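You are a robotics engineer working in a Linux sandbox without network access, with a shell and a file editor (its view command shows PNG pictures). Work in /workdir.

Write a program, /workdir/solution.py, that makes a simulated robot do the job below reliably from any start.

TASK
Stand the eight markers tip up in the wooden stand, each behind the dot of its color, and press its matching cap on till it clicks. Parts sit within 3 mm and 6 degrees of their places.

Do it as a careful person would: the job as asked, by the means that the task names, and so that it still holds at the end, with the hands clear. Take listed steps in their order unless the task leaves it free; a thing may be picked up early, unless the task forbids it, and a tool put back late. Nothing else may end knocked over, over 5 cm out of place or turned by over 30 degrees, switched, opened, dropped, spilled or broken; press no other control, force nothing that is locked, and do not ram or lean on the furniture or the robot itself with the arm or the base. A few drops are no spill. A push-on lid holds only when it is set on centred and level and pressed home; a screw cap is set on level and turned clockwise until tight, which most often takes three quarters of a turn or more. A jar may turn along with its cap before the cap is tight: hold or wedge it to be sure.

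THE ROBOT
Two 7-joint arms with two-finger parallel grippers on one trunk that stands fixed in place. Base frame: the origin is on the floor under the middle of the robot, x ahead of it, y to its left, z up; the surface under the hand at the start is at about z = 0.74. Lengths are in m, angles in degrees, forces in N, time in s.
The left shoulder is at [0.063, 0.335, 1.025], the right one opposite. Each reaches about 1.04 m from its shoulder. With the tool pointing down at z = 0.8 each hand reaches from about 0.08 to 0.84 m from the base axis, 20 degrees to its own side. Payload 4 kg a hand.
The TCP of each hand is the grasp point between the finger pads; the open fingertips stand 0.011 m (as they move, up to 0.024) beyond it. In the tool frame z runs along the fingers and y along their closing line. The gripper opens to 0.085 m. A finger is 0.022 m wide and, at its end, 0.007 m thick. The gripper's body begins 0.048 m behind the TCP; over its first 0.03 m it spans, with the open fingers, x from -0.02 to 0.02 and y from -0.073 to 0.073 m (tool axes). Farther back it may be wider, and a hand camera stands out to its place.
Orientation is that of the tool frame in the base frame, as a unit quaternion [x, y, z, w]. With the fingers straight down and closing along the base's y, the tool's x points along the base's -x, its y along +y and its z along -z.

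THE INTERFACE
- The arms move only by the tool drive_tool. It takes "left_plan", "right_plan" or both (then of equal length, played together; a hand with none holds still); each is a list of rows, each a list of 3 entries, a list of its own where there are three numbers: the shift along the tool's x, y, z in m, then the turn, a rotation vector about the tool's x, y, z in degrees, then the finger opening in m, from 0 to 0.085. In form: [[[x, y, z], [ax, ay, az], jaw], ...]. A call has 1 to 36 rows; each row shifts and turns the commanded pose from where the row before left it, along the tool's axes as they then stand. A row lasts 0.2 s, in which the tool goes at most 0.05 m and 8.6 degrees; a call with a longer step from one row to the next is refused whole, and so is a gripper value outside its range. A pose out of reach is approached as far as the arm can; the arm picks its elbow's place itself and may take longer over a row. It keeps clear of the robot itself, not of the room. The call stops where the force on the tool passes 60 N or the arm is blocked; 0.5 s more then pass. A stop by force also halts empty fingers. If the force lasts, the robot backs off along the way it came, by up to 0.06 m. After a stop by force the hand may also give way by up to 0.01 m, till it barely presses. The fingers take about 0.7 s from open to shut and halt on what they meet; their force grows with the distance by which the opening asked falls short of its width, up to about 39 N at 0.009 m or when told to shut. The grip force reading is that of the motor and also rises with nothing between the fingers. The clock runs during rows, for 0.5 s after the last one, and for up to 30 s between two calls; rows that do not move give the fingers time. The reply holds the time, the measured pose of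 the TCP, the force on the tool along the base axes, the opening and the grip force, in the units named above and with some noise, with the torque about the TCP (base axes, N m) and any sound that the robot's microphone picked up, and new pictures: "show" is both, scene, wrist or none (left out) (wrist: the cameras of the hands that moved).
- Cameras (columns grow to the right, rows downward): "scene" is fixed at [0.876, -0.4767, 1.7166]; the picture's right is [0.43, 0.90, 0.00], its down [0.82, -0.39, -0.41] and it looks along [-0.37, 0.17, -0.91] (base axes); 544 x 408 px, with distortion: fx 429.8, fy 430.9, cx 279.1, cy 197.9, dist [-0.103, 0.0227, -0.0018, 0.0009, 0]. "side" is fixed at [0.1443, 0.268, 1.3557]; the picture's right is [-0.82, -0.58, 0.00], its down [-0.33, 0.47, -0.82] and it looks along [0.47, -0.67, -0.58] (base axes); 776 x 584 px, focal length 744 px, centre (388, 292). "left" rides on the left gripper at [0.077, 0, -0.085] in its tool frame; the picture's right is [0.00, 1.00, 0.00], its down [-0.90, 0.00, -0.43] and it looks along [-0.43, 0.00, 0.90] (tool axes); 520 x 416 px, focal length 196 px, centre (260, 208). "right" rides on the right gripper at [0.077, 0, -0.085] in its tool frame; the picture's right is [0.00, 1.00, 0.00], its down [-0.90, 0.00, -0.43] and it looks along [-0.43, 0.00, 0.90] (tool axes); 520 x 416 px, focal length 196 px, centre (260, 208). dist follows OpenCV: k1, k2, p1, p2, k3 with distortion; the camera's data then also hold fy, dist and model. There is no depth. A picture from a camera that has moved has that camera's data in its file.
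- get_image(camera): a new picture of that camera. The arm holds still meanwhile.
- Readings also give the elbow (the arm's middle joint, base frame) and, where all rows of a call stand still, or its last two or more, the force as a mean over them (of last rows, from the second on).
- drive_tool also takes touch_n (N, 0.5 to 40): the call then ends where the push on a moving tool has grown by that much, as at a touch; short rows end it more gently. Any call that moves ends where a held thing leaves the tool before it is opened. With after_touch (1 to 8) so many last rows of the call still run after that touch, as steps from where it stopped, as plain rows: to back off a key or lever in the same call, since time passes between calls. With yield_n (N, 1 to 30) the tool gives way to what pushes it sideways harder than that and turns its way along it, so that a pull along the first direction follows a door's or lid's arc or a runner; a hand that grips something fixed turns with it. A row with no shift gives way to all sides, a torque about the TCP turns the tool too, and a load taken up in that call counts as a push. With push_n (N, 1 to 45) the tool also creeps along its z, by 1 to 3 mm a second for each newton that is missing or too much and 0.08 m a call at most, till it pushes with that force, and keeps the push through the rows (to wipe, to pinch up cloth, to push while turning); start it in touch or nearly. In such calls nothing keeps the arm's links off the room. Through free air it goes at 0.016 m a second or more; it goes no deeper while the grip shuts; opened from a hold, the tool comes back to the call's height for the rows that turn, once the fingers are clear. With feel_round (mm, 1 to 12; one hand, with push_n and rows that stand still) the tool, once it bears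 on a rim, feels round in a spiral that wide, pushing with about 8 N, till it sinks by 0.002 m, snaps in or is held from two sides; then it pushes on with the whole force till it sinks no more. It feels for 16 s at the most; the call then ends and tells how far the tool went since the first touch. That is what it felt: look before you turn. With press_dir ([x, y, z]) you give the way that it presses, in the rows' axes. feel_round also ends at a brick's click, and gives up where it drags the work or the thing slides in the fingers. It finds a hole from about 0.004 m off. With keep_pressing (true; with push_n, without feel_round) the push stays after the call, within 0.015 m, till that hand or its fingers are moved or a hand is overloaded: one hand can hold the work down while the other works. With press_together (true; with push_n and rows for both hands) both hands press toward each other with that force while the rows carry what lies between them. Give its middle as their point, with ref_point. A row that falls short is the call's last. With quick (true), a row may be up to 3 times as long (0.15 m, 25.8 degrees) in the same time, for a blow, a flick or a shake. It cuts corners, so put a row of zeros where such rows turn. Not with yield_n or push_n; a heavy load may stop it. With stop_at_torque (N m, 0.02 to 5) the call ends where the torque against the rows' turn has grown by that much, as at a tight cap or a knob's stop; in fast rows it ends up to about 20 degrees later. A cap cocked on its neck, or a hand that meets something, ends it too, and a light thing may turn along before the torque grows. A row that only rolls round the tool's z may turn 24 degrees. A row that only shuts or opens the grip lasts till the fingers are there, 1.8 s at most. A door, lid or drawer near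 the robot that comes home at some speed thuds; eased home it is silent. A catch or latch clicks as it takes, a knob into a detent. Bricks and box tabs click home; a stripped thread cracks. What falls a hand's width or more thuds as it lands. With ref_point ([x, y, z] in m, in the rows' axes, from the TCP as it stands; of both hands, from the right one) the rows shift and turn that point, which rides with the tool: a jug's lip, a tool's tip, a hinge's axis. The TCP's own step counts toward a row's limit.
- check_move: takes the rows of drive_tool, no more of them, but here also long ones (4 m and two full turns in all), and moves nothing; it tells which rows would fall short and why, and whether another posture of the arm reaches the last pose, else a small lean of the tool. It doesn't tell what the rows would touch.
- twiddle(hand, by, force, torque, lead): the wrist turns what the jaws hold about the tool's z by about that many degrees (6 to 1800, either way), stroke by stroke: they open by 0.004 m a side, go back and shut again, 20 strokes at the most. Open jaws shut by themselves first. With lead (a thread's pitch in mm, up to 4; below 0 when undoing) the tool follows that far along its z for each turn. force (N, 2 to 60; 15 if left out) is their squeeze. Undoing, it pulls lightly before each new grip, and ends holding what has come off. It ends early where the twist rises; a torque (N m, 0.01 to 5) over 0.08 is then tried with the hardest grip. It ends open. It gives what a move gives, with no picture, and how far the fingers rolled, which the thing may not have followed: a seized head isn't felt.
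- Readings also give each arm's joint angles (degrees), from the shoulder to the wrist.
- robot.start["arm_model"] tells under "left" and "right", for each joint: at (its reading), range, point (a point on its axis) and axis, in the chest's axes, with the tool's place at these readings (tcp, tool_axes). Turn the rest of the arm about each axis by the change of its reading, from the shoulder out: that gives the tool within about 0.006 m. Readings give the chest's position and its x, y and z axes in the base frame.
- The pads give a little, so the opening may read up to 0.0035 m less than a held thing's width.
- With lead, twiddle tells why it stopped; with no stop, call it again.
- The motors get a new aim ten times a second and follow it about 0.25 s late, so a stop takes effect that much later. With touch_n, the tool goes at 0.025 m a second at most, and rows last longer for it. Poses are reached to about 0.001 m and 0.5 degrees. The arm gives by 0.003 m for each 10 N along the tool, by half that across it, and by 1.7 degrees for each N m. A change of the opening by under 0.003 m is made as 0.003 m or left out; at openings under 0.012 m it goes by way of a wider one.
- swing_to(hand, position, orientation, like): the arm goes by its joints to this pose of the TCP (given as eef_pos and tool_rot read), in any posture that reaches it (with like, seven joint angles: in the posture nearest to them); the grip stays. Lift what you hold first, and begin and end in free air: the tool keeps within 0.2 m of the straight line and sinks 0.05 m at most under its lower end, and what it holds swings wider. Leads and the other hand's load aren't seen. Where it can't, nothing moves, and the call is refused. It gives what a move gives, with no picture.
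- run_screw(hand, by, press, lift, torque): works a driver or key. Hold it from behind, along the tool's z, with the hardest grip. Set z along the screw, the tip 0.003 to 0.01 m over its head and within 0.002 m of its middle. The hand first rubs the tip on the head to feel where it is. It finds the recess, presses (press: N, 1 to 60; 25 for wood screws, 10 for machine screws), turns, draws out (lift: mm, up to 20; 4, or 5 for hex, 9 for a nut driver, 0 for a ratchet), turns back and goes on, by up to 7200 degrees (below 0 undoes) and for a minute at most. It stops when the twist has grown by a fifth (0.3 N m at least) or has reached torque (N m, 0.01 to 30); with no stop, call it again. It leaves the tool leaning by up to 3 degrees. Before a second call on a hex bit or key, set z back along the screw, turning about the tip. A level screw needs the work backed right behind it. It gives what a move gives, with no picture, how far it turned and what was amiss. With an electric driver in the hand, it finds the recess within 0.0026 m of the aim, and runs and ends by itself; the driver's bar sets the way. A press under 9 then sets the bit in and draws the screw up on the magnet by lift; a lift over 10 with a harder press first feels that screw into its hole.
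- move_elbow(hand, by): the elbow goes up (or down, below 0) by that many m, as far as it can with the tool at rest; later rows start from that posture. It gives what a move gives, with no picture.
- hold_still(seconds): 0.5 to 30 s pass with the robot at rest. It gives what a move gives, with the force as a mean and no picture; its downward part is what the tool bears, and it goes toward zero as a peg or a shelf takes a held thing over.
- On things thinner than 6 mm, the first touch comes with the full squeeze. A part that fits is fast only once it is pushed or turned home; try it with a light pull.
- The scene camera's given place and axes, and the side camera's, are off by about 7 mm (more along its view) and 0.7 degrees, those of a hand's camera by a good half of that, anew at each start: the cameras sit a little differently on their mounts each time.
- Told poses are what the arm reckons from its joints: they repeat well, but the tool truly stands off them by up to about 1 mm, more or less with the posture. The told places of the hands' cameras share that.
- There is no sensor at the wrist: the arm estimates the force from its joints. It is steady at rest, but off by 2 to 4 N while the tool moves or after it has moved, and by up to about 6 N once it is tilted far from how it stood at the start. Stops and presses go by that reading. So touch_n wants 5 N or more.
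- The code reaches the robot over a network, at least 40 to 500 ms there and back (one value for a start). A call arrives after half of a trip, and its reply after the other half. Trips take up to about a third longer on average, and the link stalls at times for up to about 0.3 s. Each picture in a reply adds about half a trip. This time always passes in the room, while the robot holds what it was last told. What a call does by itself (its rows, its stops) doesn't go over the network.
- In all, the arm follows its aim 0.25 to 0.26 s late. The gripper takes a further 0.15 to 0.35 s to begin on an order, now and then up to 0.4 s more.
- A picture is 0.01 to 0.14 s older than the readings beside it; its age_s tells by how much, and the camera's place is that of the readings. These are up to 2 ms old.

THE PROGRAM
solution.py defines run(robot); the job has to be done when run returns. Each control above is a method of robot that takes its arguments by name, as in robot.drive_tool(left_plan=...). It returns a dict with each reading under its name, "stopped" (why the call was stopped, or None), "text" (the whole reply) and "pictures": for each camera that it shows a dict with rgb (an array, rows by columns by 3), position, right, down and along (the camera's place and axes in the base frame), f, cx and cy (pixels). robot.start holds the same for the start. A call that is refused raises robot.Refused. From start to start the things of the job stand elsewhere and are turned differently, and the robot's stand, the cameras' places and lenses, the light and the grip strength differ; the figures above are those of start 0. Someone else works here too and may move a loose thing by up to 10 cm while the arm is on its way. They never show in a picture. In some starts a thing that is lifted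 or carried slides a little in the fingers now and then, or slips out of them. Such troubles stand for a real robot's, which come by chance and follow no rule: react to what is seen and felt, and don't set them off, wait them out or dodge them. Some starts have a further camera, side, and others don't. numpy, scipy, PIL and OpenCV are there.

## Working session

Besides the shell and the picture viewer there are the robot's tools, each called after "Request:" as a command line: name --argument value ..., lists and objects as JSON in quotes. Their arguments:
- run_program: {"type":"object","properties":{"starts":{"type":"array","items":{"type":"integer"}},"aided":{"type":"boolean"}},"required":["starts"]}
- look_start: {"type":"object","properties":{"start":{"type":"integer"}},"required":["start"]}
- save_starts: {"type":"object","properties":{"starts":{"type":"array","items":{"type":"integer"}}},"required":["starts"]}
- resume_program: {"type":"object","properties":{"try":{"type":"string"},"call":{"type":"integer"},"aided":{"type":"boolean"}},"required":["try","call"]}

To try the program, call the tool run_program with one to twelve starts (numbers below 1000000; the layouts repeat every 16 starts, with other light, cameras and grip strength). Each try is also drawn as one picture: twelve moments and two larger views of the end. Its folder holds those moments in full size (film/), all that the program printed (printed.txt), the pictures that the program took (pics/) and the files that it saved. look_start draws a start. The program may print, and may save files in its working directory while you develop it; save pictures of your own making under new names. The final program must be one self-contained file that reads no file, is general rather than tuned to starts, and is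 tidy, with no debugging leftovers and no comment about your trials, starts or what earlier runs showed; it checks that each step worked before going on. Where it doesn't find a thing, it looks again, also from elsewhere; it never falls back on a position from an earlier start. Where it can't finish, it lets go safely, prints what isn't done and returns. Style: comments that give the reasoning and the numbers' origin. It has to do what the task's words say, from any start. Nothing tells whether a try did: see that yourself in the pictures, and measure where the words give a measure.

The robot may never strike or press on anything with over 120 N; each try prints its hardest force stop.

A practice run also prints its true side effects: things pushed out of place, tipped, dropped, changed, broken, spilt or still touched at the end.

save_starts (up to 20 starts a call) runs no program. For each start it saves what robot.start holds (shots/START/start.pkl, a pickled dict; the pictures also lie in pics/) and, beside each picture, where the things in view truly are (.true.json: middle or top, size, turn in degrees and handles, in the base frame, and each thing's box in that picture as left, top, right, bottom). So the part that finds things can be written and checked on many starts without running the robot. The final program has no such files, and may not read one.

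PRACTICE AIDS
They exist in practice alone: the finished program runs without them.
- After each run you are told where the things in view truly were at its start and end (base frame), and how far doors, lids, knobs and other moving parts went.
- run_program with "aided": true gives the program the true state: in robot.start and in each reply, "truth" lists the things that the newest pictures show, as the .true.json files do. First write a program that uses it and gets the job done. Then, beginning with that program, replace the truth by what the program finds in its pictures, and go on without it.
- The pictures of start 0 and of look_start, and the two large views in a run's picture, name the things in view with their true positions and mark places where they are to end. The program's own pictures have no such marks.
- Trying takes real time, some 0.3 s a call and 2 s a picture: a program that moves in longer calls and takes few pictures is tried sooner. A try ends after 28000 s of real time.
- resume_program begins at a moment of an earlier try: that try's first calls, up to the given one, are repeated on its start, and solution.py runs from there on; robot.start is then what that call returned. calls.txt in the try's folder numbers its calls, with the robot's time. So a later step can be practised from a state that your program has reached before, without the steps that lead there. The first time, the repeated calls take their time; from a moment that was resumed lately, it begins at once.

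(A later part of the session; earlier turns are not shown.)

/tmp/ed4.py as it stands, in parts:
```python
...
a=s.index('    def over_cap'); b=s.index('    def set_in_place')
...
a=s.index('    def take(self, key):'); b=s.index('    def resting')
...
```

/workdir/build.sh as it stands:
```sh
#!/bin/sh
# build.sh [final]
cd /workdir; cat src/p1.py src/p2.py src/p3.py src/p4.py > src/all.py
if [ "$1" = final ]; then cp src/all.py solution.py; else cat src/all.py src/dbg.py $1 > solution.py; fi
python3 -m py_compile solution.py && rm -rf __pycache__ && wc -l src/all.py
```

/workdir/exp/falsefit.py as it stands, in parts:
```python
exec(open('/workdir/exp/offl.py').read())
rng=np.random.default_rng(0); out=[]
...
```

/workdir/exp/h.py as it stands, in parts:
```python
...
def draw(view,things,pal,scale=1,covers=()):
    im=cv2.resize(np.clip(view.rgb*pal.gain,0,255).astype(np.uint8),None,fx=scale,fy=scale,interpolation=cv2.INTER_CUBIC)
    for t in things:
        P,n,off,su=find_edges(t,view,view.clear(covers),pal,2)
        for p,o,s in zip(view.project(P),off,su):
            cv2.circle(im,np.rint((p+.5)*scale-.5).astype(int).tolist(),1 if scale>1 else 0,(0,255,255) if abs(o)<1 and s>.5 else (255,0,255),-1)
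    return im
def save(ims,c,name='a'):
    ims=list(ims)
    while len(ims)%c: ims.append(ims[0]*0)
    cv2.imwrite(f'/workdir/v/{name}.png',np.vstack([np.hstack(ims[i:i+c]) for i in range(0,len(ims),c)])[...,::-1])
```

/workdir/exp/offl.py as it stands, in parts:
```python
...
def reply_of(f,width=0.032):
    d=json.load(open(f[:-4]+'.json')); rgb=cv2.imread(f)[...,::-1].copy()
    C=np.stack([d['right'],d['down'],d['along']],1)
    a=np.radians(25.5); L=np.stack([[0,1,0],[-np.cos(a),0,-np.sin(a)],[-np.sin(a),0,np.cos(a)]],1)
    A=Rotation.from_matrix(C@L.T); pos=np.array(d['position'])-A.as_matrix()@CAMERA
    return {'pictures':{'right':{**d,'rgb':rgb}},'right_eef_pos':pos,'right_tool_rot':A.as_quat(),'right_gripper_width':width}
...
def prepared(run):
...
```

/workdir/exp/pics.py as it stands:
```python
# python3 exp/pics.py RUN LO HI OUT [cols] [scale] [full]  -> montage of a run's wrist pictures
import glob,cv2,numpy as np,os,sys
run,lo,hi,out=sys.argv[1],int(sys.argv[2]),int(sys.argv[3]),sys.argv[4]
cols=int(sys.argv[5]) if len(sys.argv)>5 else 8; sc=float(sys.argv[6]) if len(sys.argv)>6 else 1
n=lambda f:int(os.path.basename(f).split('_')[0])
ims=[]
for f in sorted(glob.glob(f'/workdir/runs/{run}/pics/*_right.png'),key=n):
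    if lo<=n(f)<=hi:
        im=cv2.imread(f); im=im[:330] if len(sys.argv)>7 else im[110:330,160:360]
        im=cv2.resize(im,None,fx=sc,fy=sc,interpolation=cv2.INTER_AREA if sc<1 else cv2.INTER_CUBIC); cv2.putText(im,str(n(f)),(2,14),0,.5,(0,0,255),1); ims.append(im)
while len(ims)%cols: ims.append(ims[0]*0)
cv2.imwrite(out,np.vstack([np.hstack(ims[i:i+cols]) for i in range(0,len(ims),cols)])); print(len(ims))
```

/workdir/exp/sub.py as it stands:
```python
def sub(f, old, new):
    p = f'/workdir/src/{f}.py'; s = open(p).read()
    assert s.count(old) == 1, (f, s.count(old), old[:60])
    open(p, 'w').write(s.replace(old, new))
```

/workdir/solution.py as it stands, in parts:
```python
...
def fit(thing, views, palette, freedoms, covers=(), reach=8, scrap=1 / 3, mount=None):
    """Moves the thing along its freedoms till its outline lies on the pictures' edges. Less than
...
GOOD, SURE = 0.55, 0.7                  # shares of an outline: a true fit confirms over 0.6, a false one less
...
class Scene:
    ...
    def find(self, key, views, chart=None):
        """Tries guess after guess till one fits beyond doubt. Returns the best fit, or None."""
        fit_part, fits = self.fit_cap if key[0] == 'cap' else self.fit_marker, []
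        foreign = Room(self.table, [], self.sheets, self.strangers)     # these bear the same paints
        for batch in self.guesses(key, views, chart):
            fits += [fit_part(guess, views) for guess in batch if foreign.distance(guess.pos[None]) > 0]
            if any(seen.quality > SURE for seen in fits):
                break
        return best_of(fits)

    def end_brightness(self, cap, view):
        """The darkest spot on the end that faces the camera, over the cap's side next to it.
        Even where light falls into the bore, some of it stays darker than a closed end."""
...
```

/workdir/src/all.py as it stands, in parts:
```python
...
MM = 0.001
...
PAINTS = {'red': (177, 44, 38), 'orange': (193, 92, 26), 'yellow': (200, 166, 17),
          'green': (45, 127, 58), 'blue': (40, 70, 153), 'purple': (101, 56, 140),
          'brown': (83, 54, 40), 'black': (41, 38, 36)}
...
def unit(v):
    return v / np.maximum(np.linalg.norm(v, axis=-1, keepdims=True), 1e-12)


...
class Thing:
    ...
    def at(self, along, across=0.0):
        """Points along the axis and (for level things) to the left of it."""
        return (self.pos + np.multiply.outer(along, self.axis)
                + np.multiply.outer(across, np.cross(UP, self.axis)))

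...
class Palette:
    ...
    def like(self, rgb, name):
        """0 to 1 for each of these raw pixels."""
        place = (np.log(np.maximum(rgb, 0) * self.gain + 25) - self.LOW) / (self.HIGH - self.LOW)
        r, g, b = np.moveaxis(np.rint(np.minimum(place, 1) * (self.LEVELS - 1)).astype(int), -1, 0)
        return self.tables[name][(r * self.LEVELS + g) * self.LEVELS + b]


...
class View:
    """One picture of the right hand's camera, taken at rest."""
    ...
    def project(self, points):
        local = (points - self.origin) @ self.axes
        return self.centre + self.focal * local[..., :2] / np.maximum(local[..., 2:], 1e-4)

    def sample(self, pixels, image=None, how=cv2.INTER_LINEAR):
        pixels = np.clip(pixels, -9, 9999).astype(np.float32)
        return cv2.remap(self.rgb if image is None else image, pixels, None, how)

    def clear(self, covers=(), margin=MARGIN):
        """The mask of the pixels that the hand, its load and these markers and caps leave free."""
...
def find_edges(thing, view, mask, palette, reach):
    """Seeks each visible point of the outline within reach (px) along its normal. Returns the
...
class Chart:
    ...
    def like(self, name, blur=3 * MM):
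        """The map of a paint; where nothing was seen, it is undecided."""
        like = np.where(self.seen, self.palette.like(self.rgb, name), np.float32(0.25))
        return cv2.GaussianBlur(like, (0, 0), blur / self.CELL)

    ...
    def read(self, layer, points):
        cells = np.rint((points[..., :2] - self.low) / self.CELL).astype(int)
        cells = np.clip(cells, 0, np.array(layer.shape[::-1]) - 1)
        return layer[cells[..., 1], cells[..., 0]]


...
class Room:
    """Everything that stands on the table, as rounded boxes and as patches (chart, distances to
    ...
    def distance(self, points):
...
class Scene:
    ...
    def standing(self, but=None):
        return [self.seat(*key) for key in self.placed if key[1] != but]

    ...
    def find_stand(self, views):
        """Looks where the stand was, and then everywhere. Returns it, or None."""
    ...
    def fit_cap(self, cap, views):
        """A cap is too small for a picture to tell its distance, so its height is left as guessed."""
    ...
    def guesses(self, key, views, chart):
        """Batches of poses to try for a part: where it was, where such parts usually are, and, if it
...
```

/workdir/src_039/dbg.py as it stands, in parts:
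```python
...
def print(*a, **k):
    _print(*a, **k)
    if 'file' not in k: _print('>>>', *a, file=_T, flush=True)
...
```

View /workdir/v/b.png

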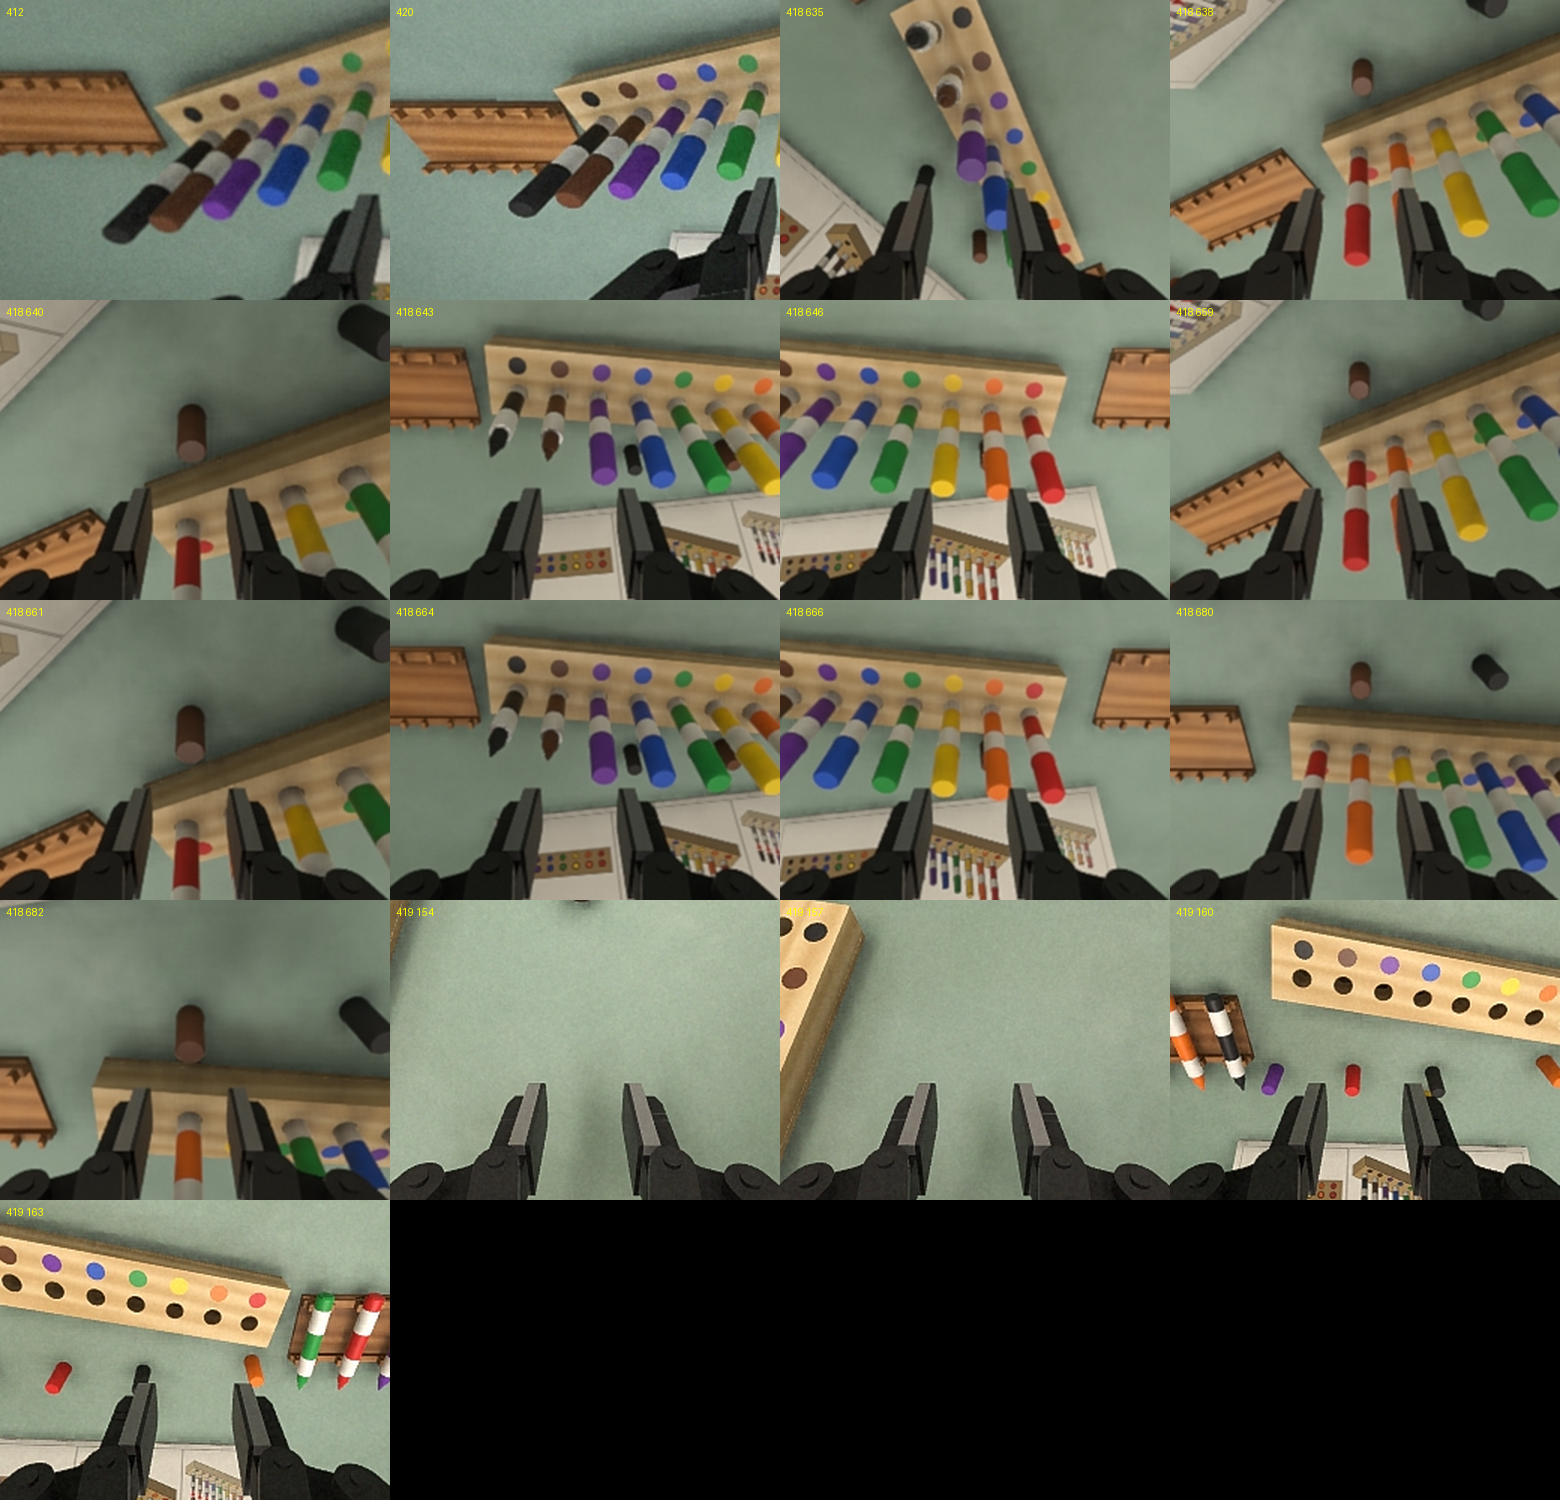

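```bash
cd /workdir && python - <<'E'
exec(open('/workdir/exp/offl.py').read())
P,sc,mount,views=prepared('042_start418')
cap=sc.loose['cap','brown']; print(cap, sc.palette.gain)
sc.loose={}; sc.placed={('marker',c) for c in PAINTS}|{('cap',c) for c in PAINTS if c not in('brown','black')}
ims=[]
for n in (638,640,659,661,680,682):
    v=View(reply_of(P[n]),mount); sc.stand=sc.find_stand([v]) or sc.stand
    f=sc.fit_cap(cap,[v]); 
    pts,nr,off,su=find_edges(f,v,v.clear(sc.standing()),sc.palette,2)
    side=v.sample(v.project(f.at(np.array([-12,-5,2])*MM)+8*MM*unit((v.origin-f.pos)*[1,1,0]))[None])[0]
    top=v.sample(v.project(f.at(np.array([19])*MM))[None])[0]
    print(n,(f.pos*1e3).round(1),f.axis,round(f.quality,2),len(off),'near',(abs(off)<1).mean().round(2),'suits',su.round(1))
    print('     side',(side*sc.palette.gain).round().tolist(),'top',(top*sc.palette.gain).round(),'brown',sc.palette.like(side,'brown').round(2),'black',sc.palette.like(side,'black').round(2),sc.palette.like(top,'brown').round(2))
    ims.append(draw(v,[f],sc.palette,4,sc.standing())[560:960,880:1200])
save(ims,6)
E
python exp/pics.py 042_start419 128 176 v/b.png 5 0.55 full
```

```text
Thing(kind='cap', colour='brown', pos=array([ 0.651, -0.283,  0.759]), axis=array([0., 0., 1.]), quality=0.9514971219686201, sunk=0.0) [1.109 1.168 1.291]
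638 [ 651.9 -283.2  759. ] [0. 0. 1.] 0.89 38 near 0.95 suits [1.  1.  1.  1.  1.  1.  1.  1.  0.8 1.  1.  1.  1.  1.  1.  1.  1.  1.  1.  1.  1.  1.  0.3 1.  1.  1.  1.  0.9 1.  0.9 0.9 0.9 0.9 0.9 0.9 0.9 0.7 0.7]
     side [[43.0, 33.0, 22.0], [53.0, 37.0, 24.0], [61.0, 42.0, 29.0]] top [[131. 106.  99.]] brown [0.97 0.97 1.  ] black [0.83 0.07 0.  ] [0.88]
640 [ 651.9 -283.4  759. ] [0. 0. 1.] 0.64 38 near 0.95 suits [0.5 0.4 0.9 0.7 0.9 0.7 1.  1.  1.  1.  1.  1.  1.  1.  1.  1.  1.  1.  0.1 0.1 0.1 0.1 0.1 0.1 0.2 0.9 0.7 1.  1.  0.9 1.  1.  0.8 0.2 0.2 0.3 0.9 0.6]
     side [[39.0, 27.0, 16.0], [50.0, 34.0, 22.0], [54.0, 38.0, 24.0]] top [[104.  86.  80.]] brown [0.03 0.99 0.97] black [0.92 0.32 0.07] [0.98]
659 [ 651.8 -283.2  759. ] [0. 0. 1.] 0.89 38 near 0.95 suits [1.  1.  1.  1.  1.  1.  1.  1.  0.9 1.  1.  1.  1.  1.  1.  1.  1.  1.  1.  1.  0.9 0.4 0.7 0.7 1.  1.  1.  1.  1.  1.  1.  1.  1.  0.9 0.9 0.9 0.9 0.8]
     side [[45.0, 34.0, 23.0], [52.0, 35.0, 23.0], [58.0, 39.0, 26.0]] top [[126. 101.  94.]] brown [0.97 0.97 0.98] black [0.83 0.07 0.  ] [0.99]
661 [ 652.  -283.6  759. ] [0. 0. 1.] 0.68 38 near 0.97 suits [0.4 0.4 1.  1.  1.  1.  1.  1.  1.  1.  1.  1.  1.  1.  1.  1.  1.  1.  0.1 0.1 0.1 0.1 0.1 0.1 0.2 0.2 1.  1.  1.  1.  1.  1.  0.8 0.2 0.2 0.5 1.  0.8]
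     side [[41.0, 28.0, 18.0], [49.0, 33.0, 21.0], [54.0, 36.0, 24.0]] top [[104.  85.  79.]] brown [0.13 0.97 0.97] black [0.98 0.54 0.07] [0.98]
680 [ 652.1 -283.   759. ] [0. 0. 1.] 0.98 38 near 1.0 suits [1.  1.  1.  1.  1.  1.  1.  1.  1.  1.  1.  1.  1.  1.  1.  1.  1.  1.  1.  1.  1.  1.  1.  1.  1.  1.  1.  1.  1.  0.9 0.9 1.  1.  1.  0.9 1.  1.  1. ]
     side [[48.0, 36.0, 25.0], [56.0, 38.0, 26.0], [63.0, 42.0, 29.0]] top [[118.  90.  80.]] brown [0.98 0.99 0.98] black [0.11 0.   0.  ] [0.99]
682 [ 652.2 -283.   759. ] [0. 0. 1.] 0.81 38 near 1.0 suits [1.  1.  1.  1.  1.  1.  1.  1.  1.  1.  1.  1.  1.  1.  1.  1.  1.  1.  1.  1.  0.4 0.9 0.9 0.4 1.  1.  1.  0.9 1.  0.2 0.2 0.1 0.2 0.2 0.1 0.9 0.9 0.9]
     side [[50.0, 35.0, 23.0], [63.0, 42.0, 27.0], [68.0, 45.0, 30.0]] top [[95. 69. 59.]] brown [0.96 0.97 0.98] black [0.31 0.   0.  ] [0.99]
15
```

View /workdir/v/a.png

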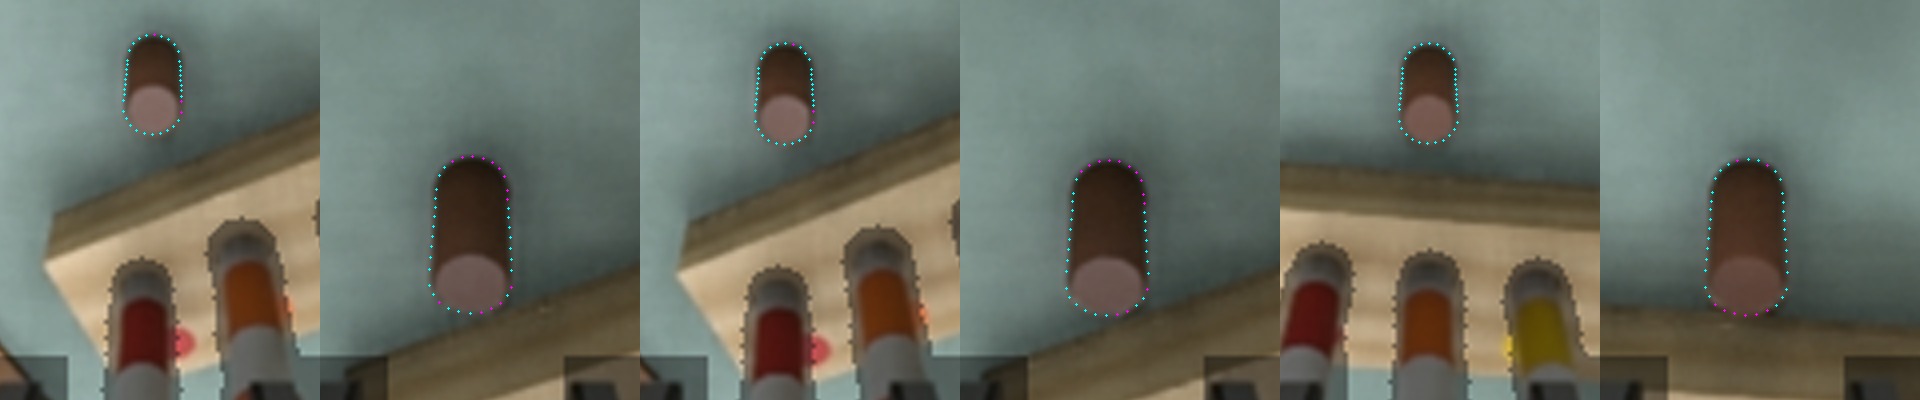

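View /workdir/v/b.png

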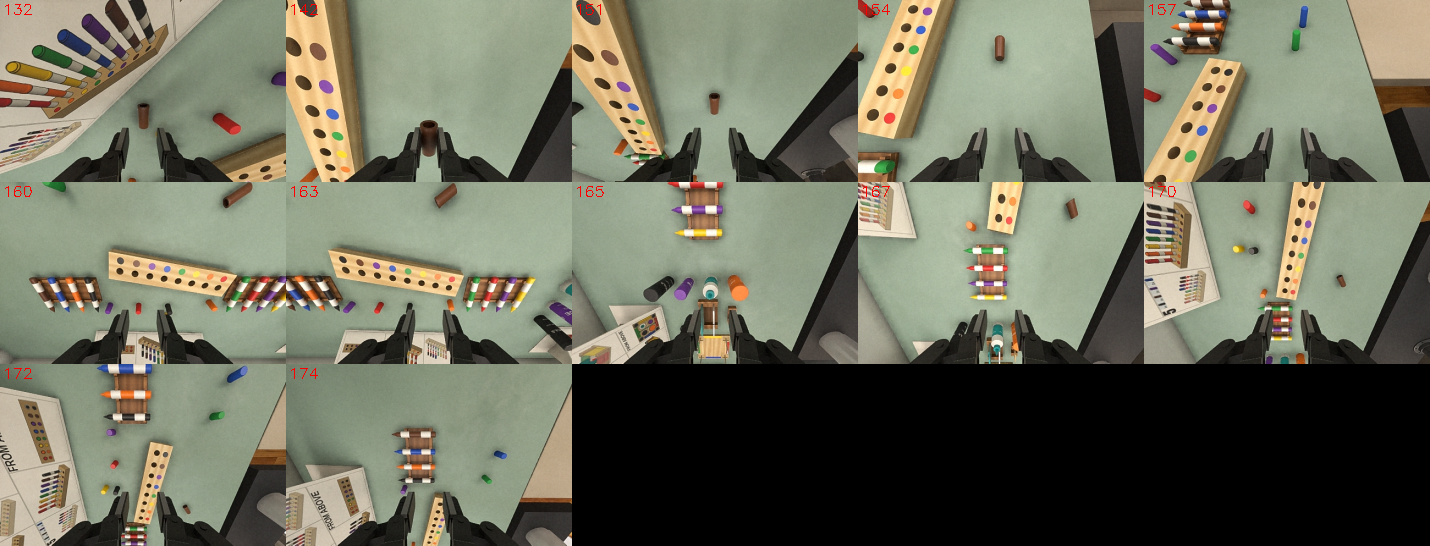

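```bash
cd /workdir && python - <<'E'
exec(open('/workdir/exp/offl.py').read())
P,sc,mount,views=prepared('042_start418')
cap=sc.loose['cap','brown']; key=('cap','brown')
sc.loose={key:cap}; sc.placed={('marker',c) for c in PAINTS}|{('cap',c) for c in PAINTS if c not in('brown','black')}
ims=[]
for n in (640,661):
    v=View(reply_of(P[n]),mount); sc.stand=sc.find_stand([v]) or sc.stand
    foreign=Room(sc.table,[],sc.sheets,sc.strangers); al=[]
    for i,b in enumerate(sc.guesses(key,[v],None)):
        for g in b:
            if foreign.distance(g.pos[None])>0: al.append((i,sc.fit_cap(g,[v])))
    al.sort(key=lambda a:-a[1].quality)
    for i,f in al[:4]: print(n,i,(f.pos*1e3).round(),f.axis.round(1),round(f.quality,2))
    ims.append(draw(v,[al[0][1]],sc.palette,1.5,sc.standing()))
save(ims,2)
E
```

```text
640 1 [616. -46. 749.] [0. 1. 0.] 0.76
640 1 [616. -32. 749.] [0. 1. 0.] 0.72
640 1 [616. -48. 749.] [0. 1. 0.] 0.71
640 1 [616. -48. 749.] [0. 1. 0.] 0.7
661 1 [616. -34. 749.] [0. 1. 0.] 0.77
661 1 [616. -33. 749.] [0. 1. 0.] 0.77
661 1 [616. -34. 749.] [0. 1. 0.] 0.77
661 1 [616. -49. 749.] [0. 1. 0.] 0.75
```

View /workdir/v/a.png

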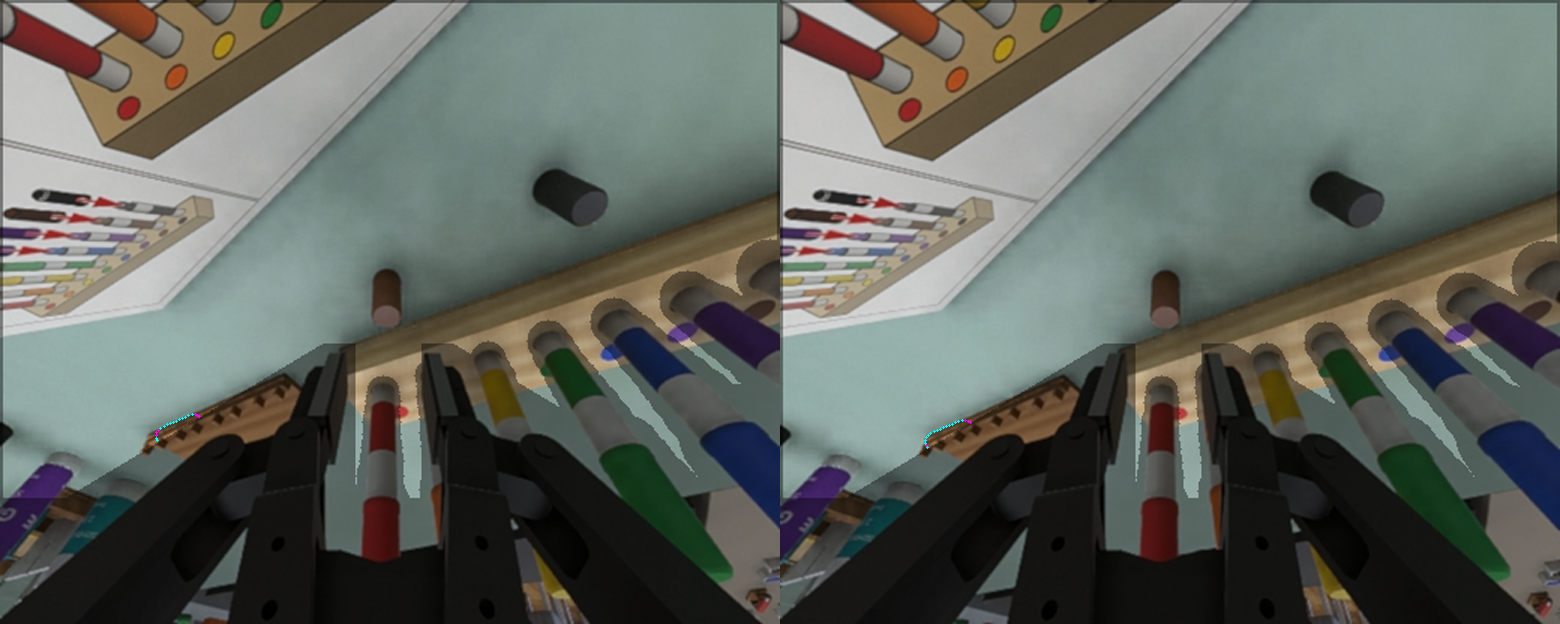

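```bash
cd /workdir && cp -r src src_042 && python - <<'E'
exec(open('/workdir/exp/sub.py').read())
sub('p3','''        foreign = Room(self.table, [], self.sheets, self.strangers)     # these bear the same paints
''','''        foreign = Room(self.table, [], self.sheets, self.strangers)     # these bear the same paints
        last = self.loose.get(key)

        def beyond_doubt(seen):
            # Close up, the hand's shade may spoil a fit. A fair one is enough where a sure one just was.
            unmoved = len(views) == 1 and last.quality > SURE and np.linalg.norm(seen.pos - last.pos) < 2 * MM
            return seen.quality > (GOOD if unmoved else SURE)

''')
sub('p3','''            if any(seen.quality > SURE for seen in fits):
''','''            if any(map(beyond_doubt, fits)):
''')
E
./build.sh final; diff exp/final_042.py solution.py; awk 'length>110' solution.py | wc -l; grep -n "\.find(" solution.py
python - <<'E'
exec(open('/workdir/exp/offl.py').read())
P,sc,mount,views=prepared('042_start418'); key=('cap','brown')
sc.loose={key:sc.loose[key]}; sc.placed={('marker',c) for c in PAINTS}|{('cap',c) for c in PAINTS if c not in('brown','black')}
for n in (638,640,659,661,680,682):
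    v=View(reply_of(P[n]),mount); sc.stand=sc.find_stand([v]) or sc.stand
    f=sc.loose[key]=sc.find(key,[v]); print(n,(f.pos*1e3).round(1),f.axis,round(f.quality,2))
E
cp solution.py exp/final_043.py; md5sum solution.py
```

```text
1658 src/all.py
985a986,992
>         last = self.loose.get(key)
> 
>         def beyond_doubt(seen):
>             # Close up, the hand's shade may spoil a fit. A fair one is enough where a sure one just was.
>             unmoved = len(views) == 1 and last.quality > SURE and np.linalg.norm(seen.pos - last.pos) < 2 * MM
>             return seen.quality > (GOOD if unmoved else SURE)
> 
988c995
<             if any(seen.quality > SURE for seen in fits):
---
>             if any(map(beyond_doubt, fits)):
0
1036:            found, last = self.find(key, views, chart), self.loose.get(key)
1270:        seen = scene.find(key, [view])
1333:            seen = scene.find(key, [view])
638 [ 651.9 -283.2  759. ] [0. 0. 1.] 0.89
640 [ 651.9 -283.4  759. ] [0. 0. 1.] 0.64
659 [ 651.9 -283.2  759. ] [0. 0. 1.] 0.89
661 [ 652.  -283.6  759. ] [0. 0. 1.] 0.68
680 [ 652.1 -283.   759. ] [0. 0. 1.] 0.98
682 [ 652.2 -283.   759. ] [0. 0. 1.] 0.81
305e95eea97651b774226666f1746a9b  solution.py
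```

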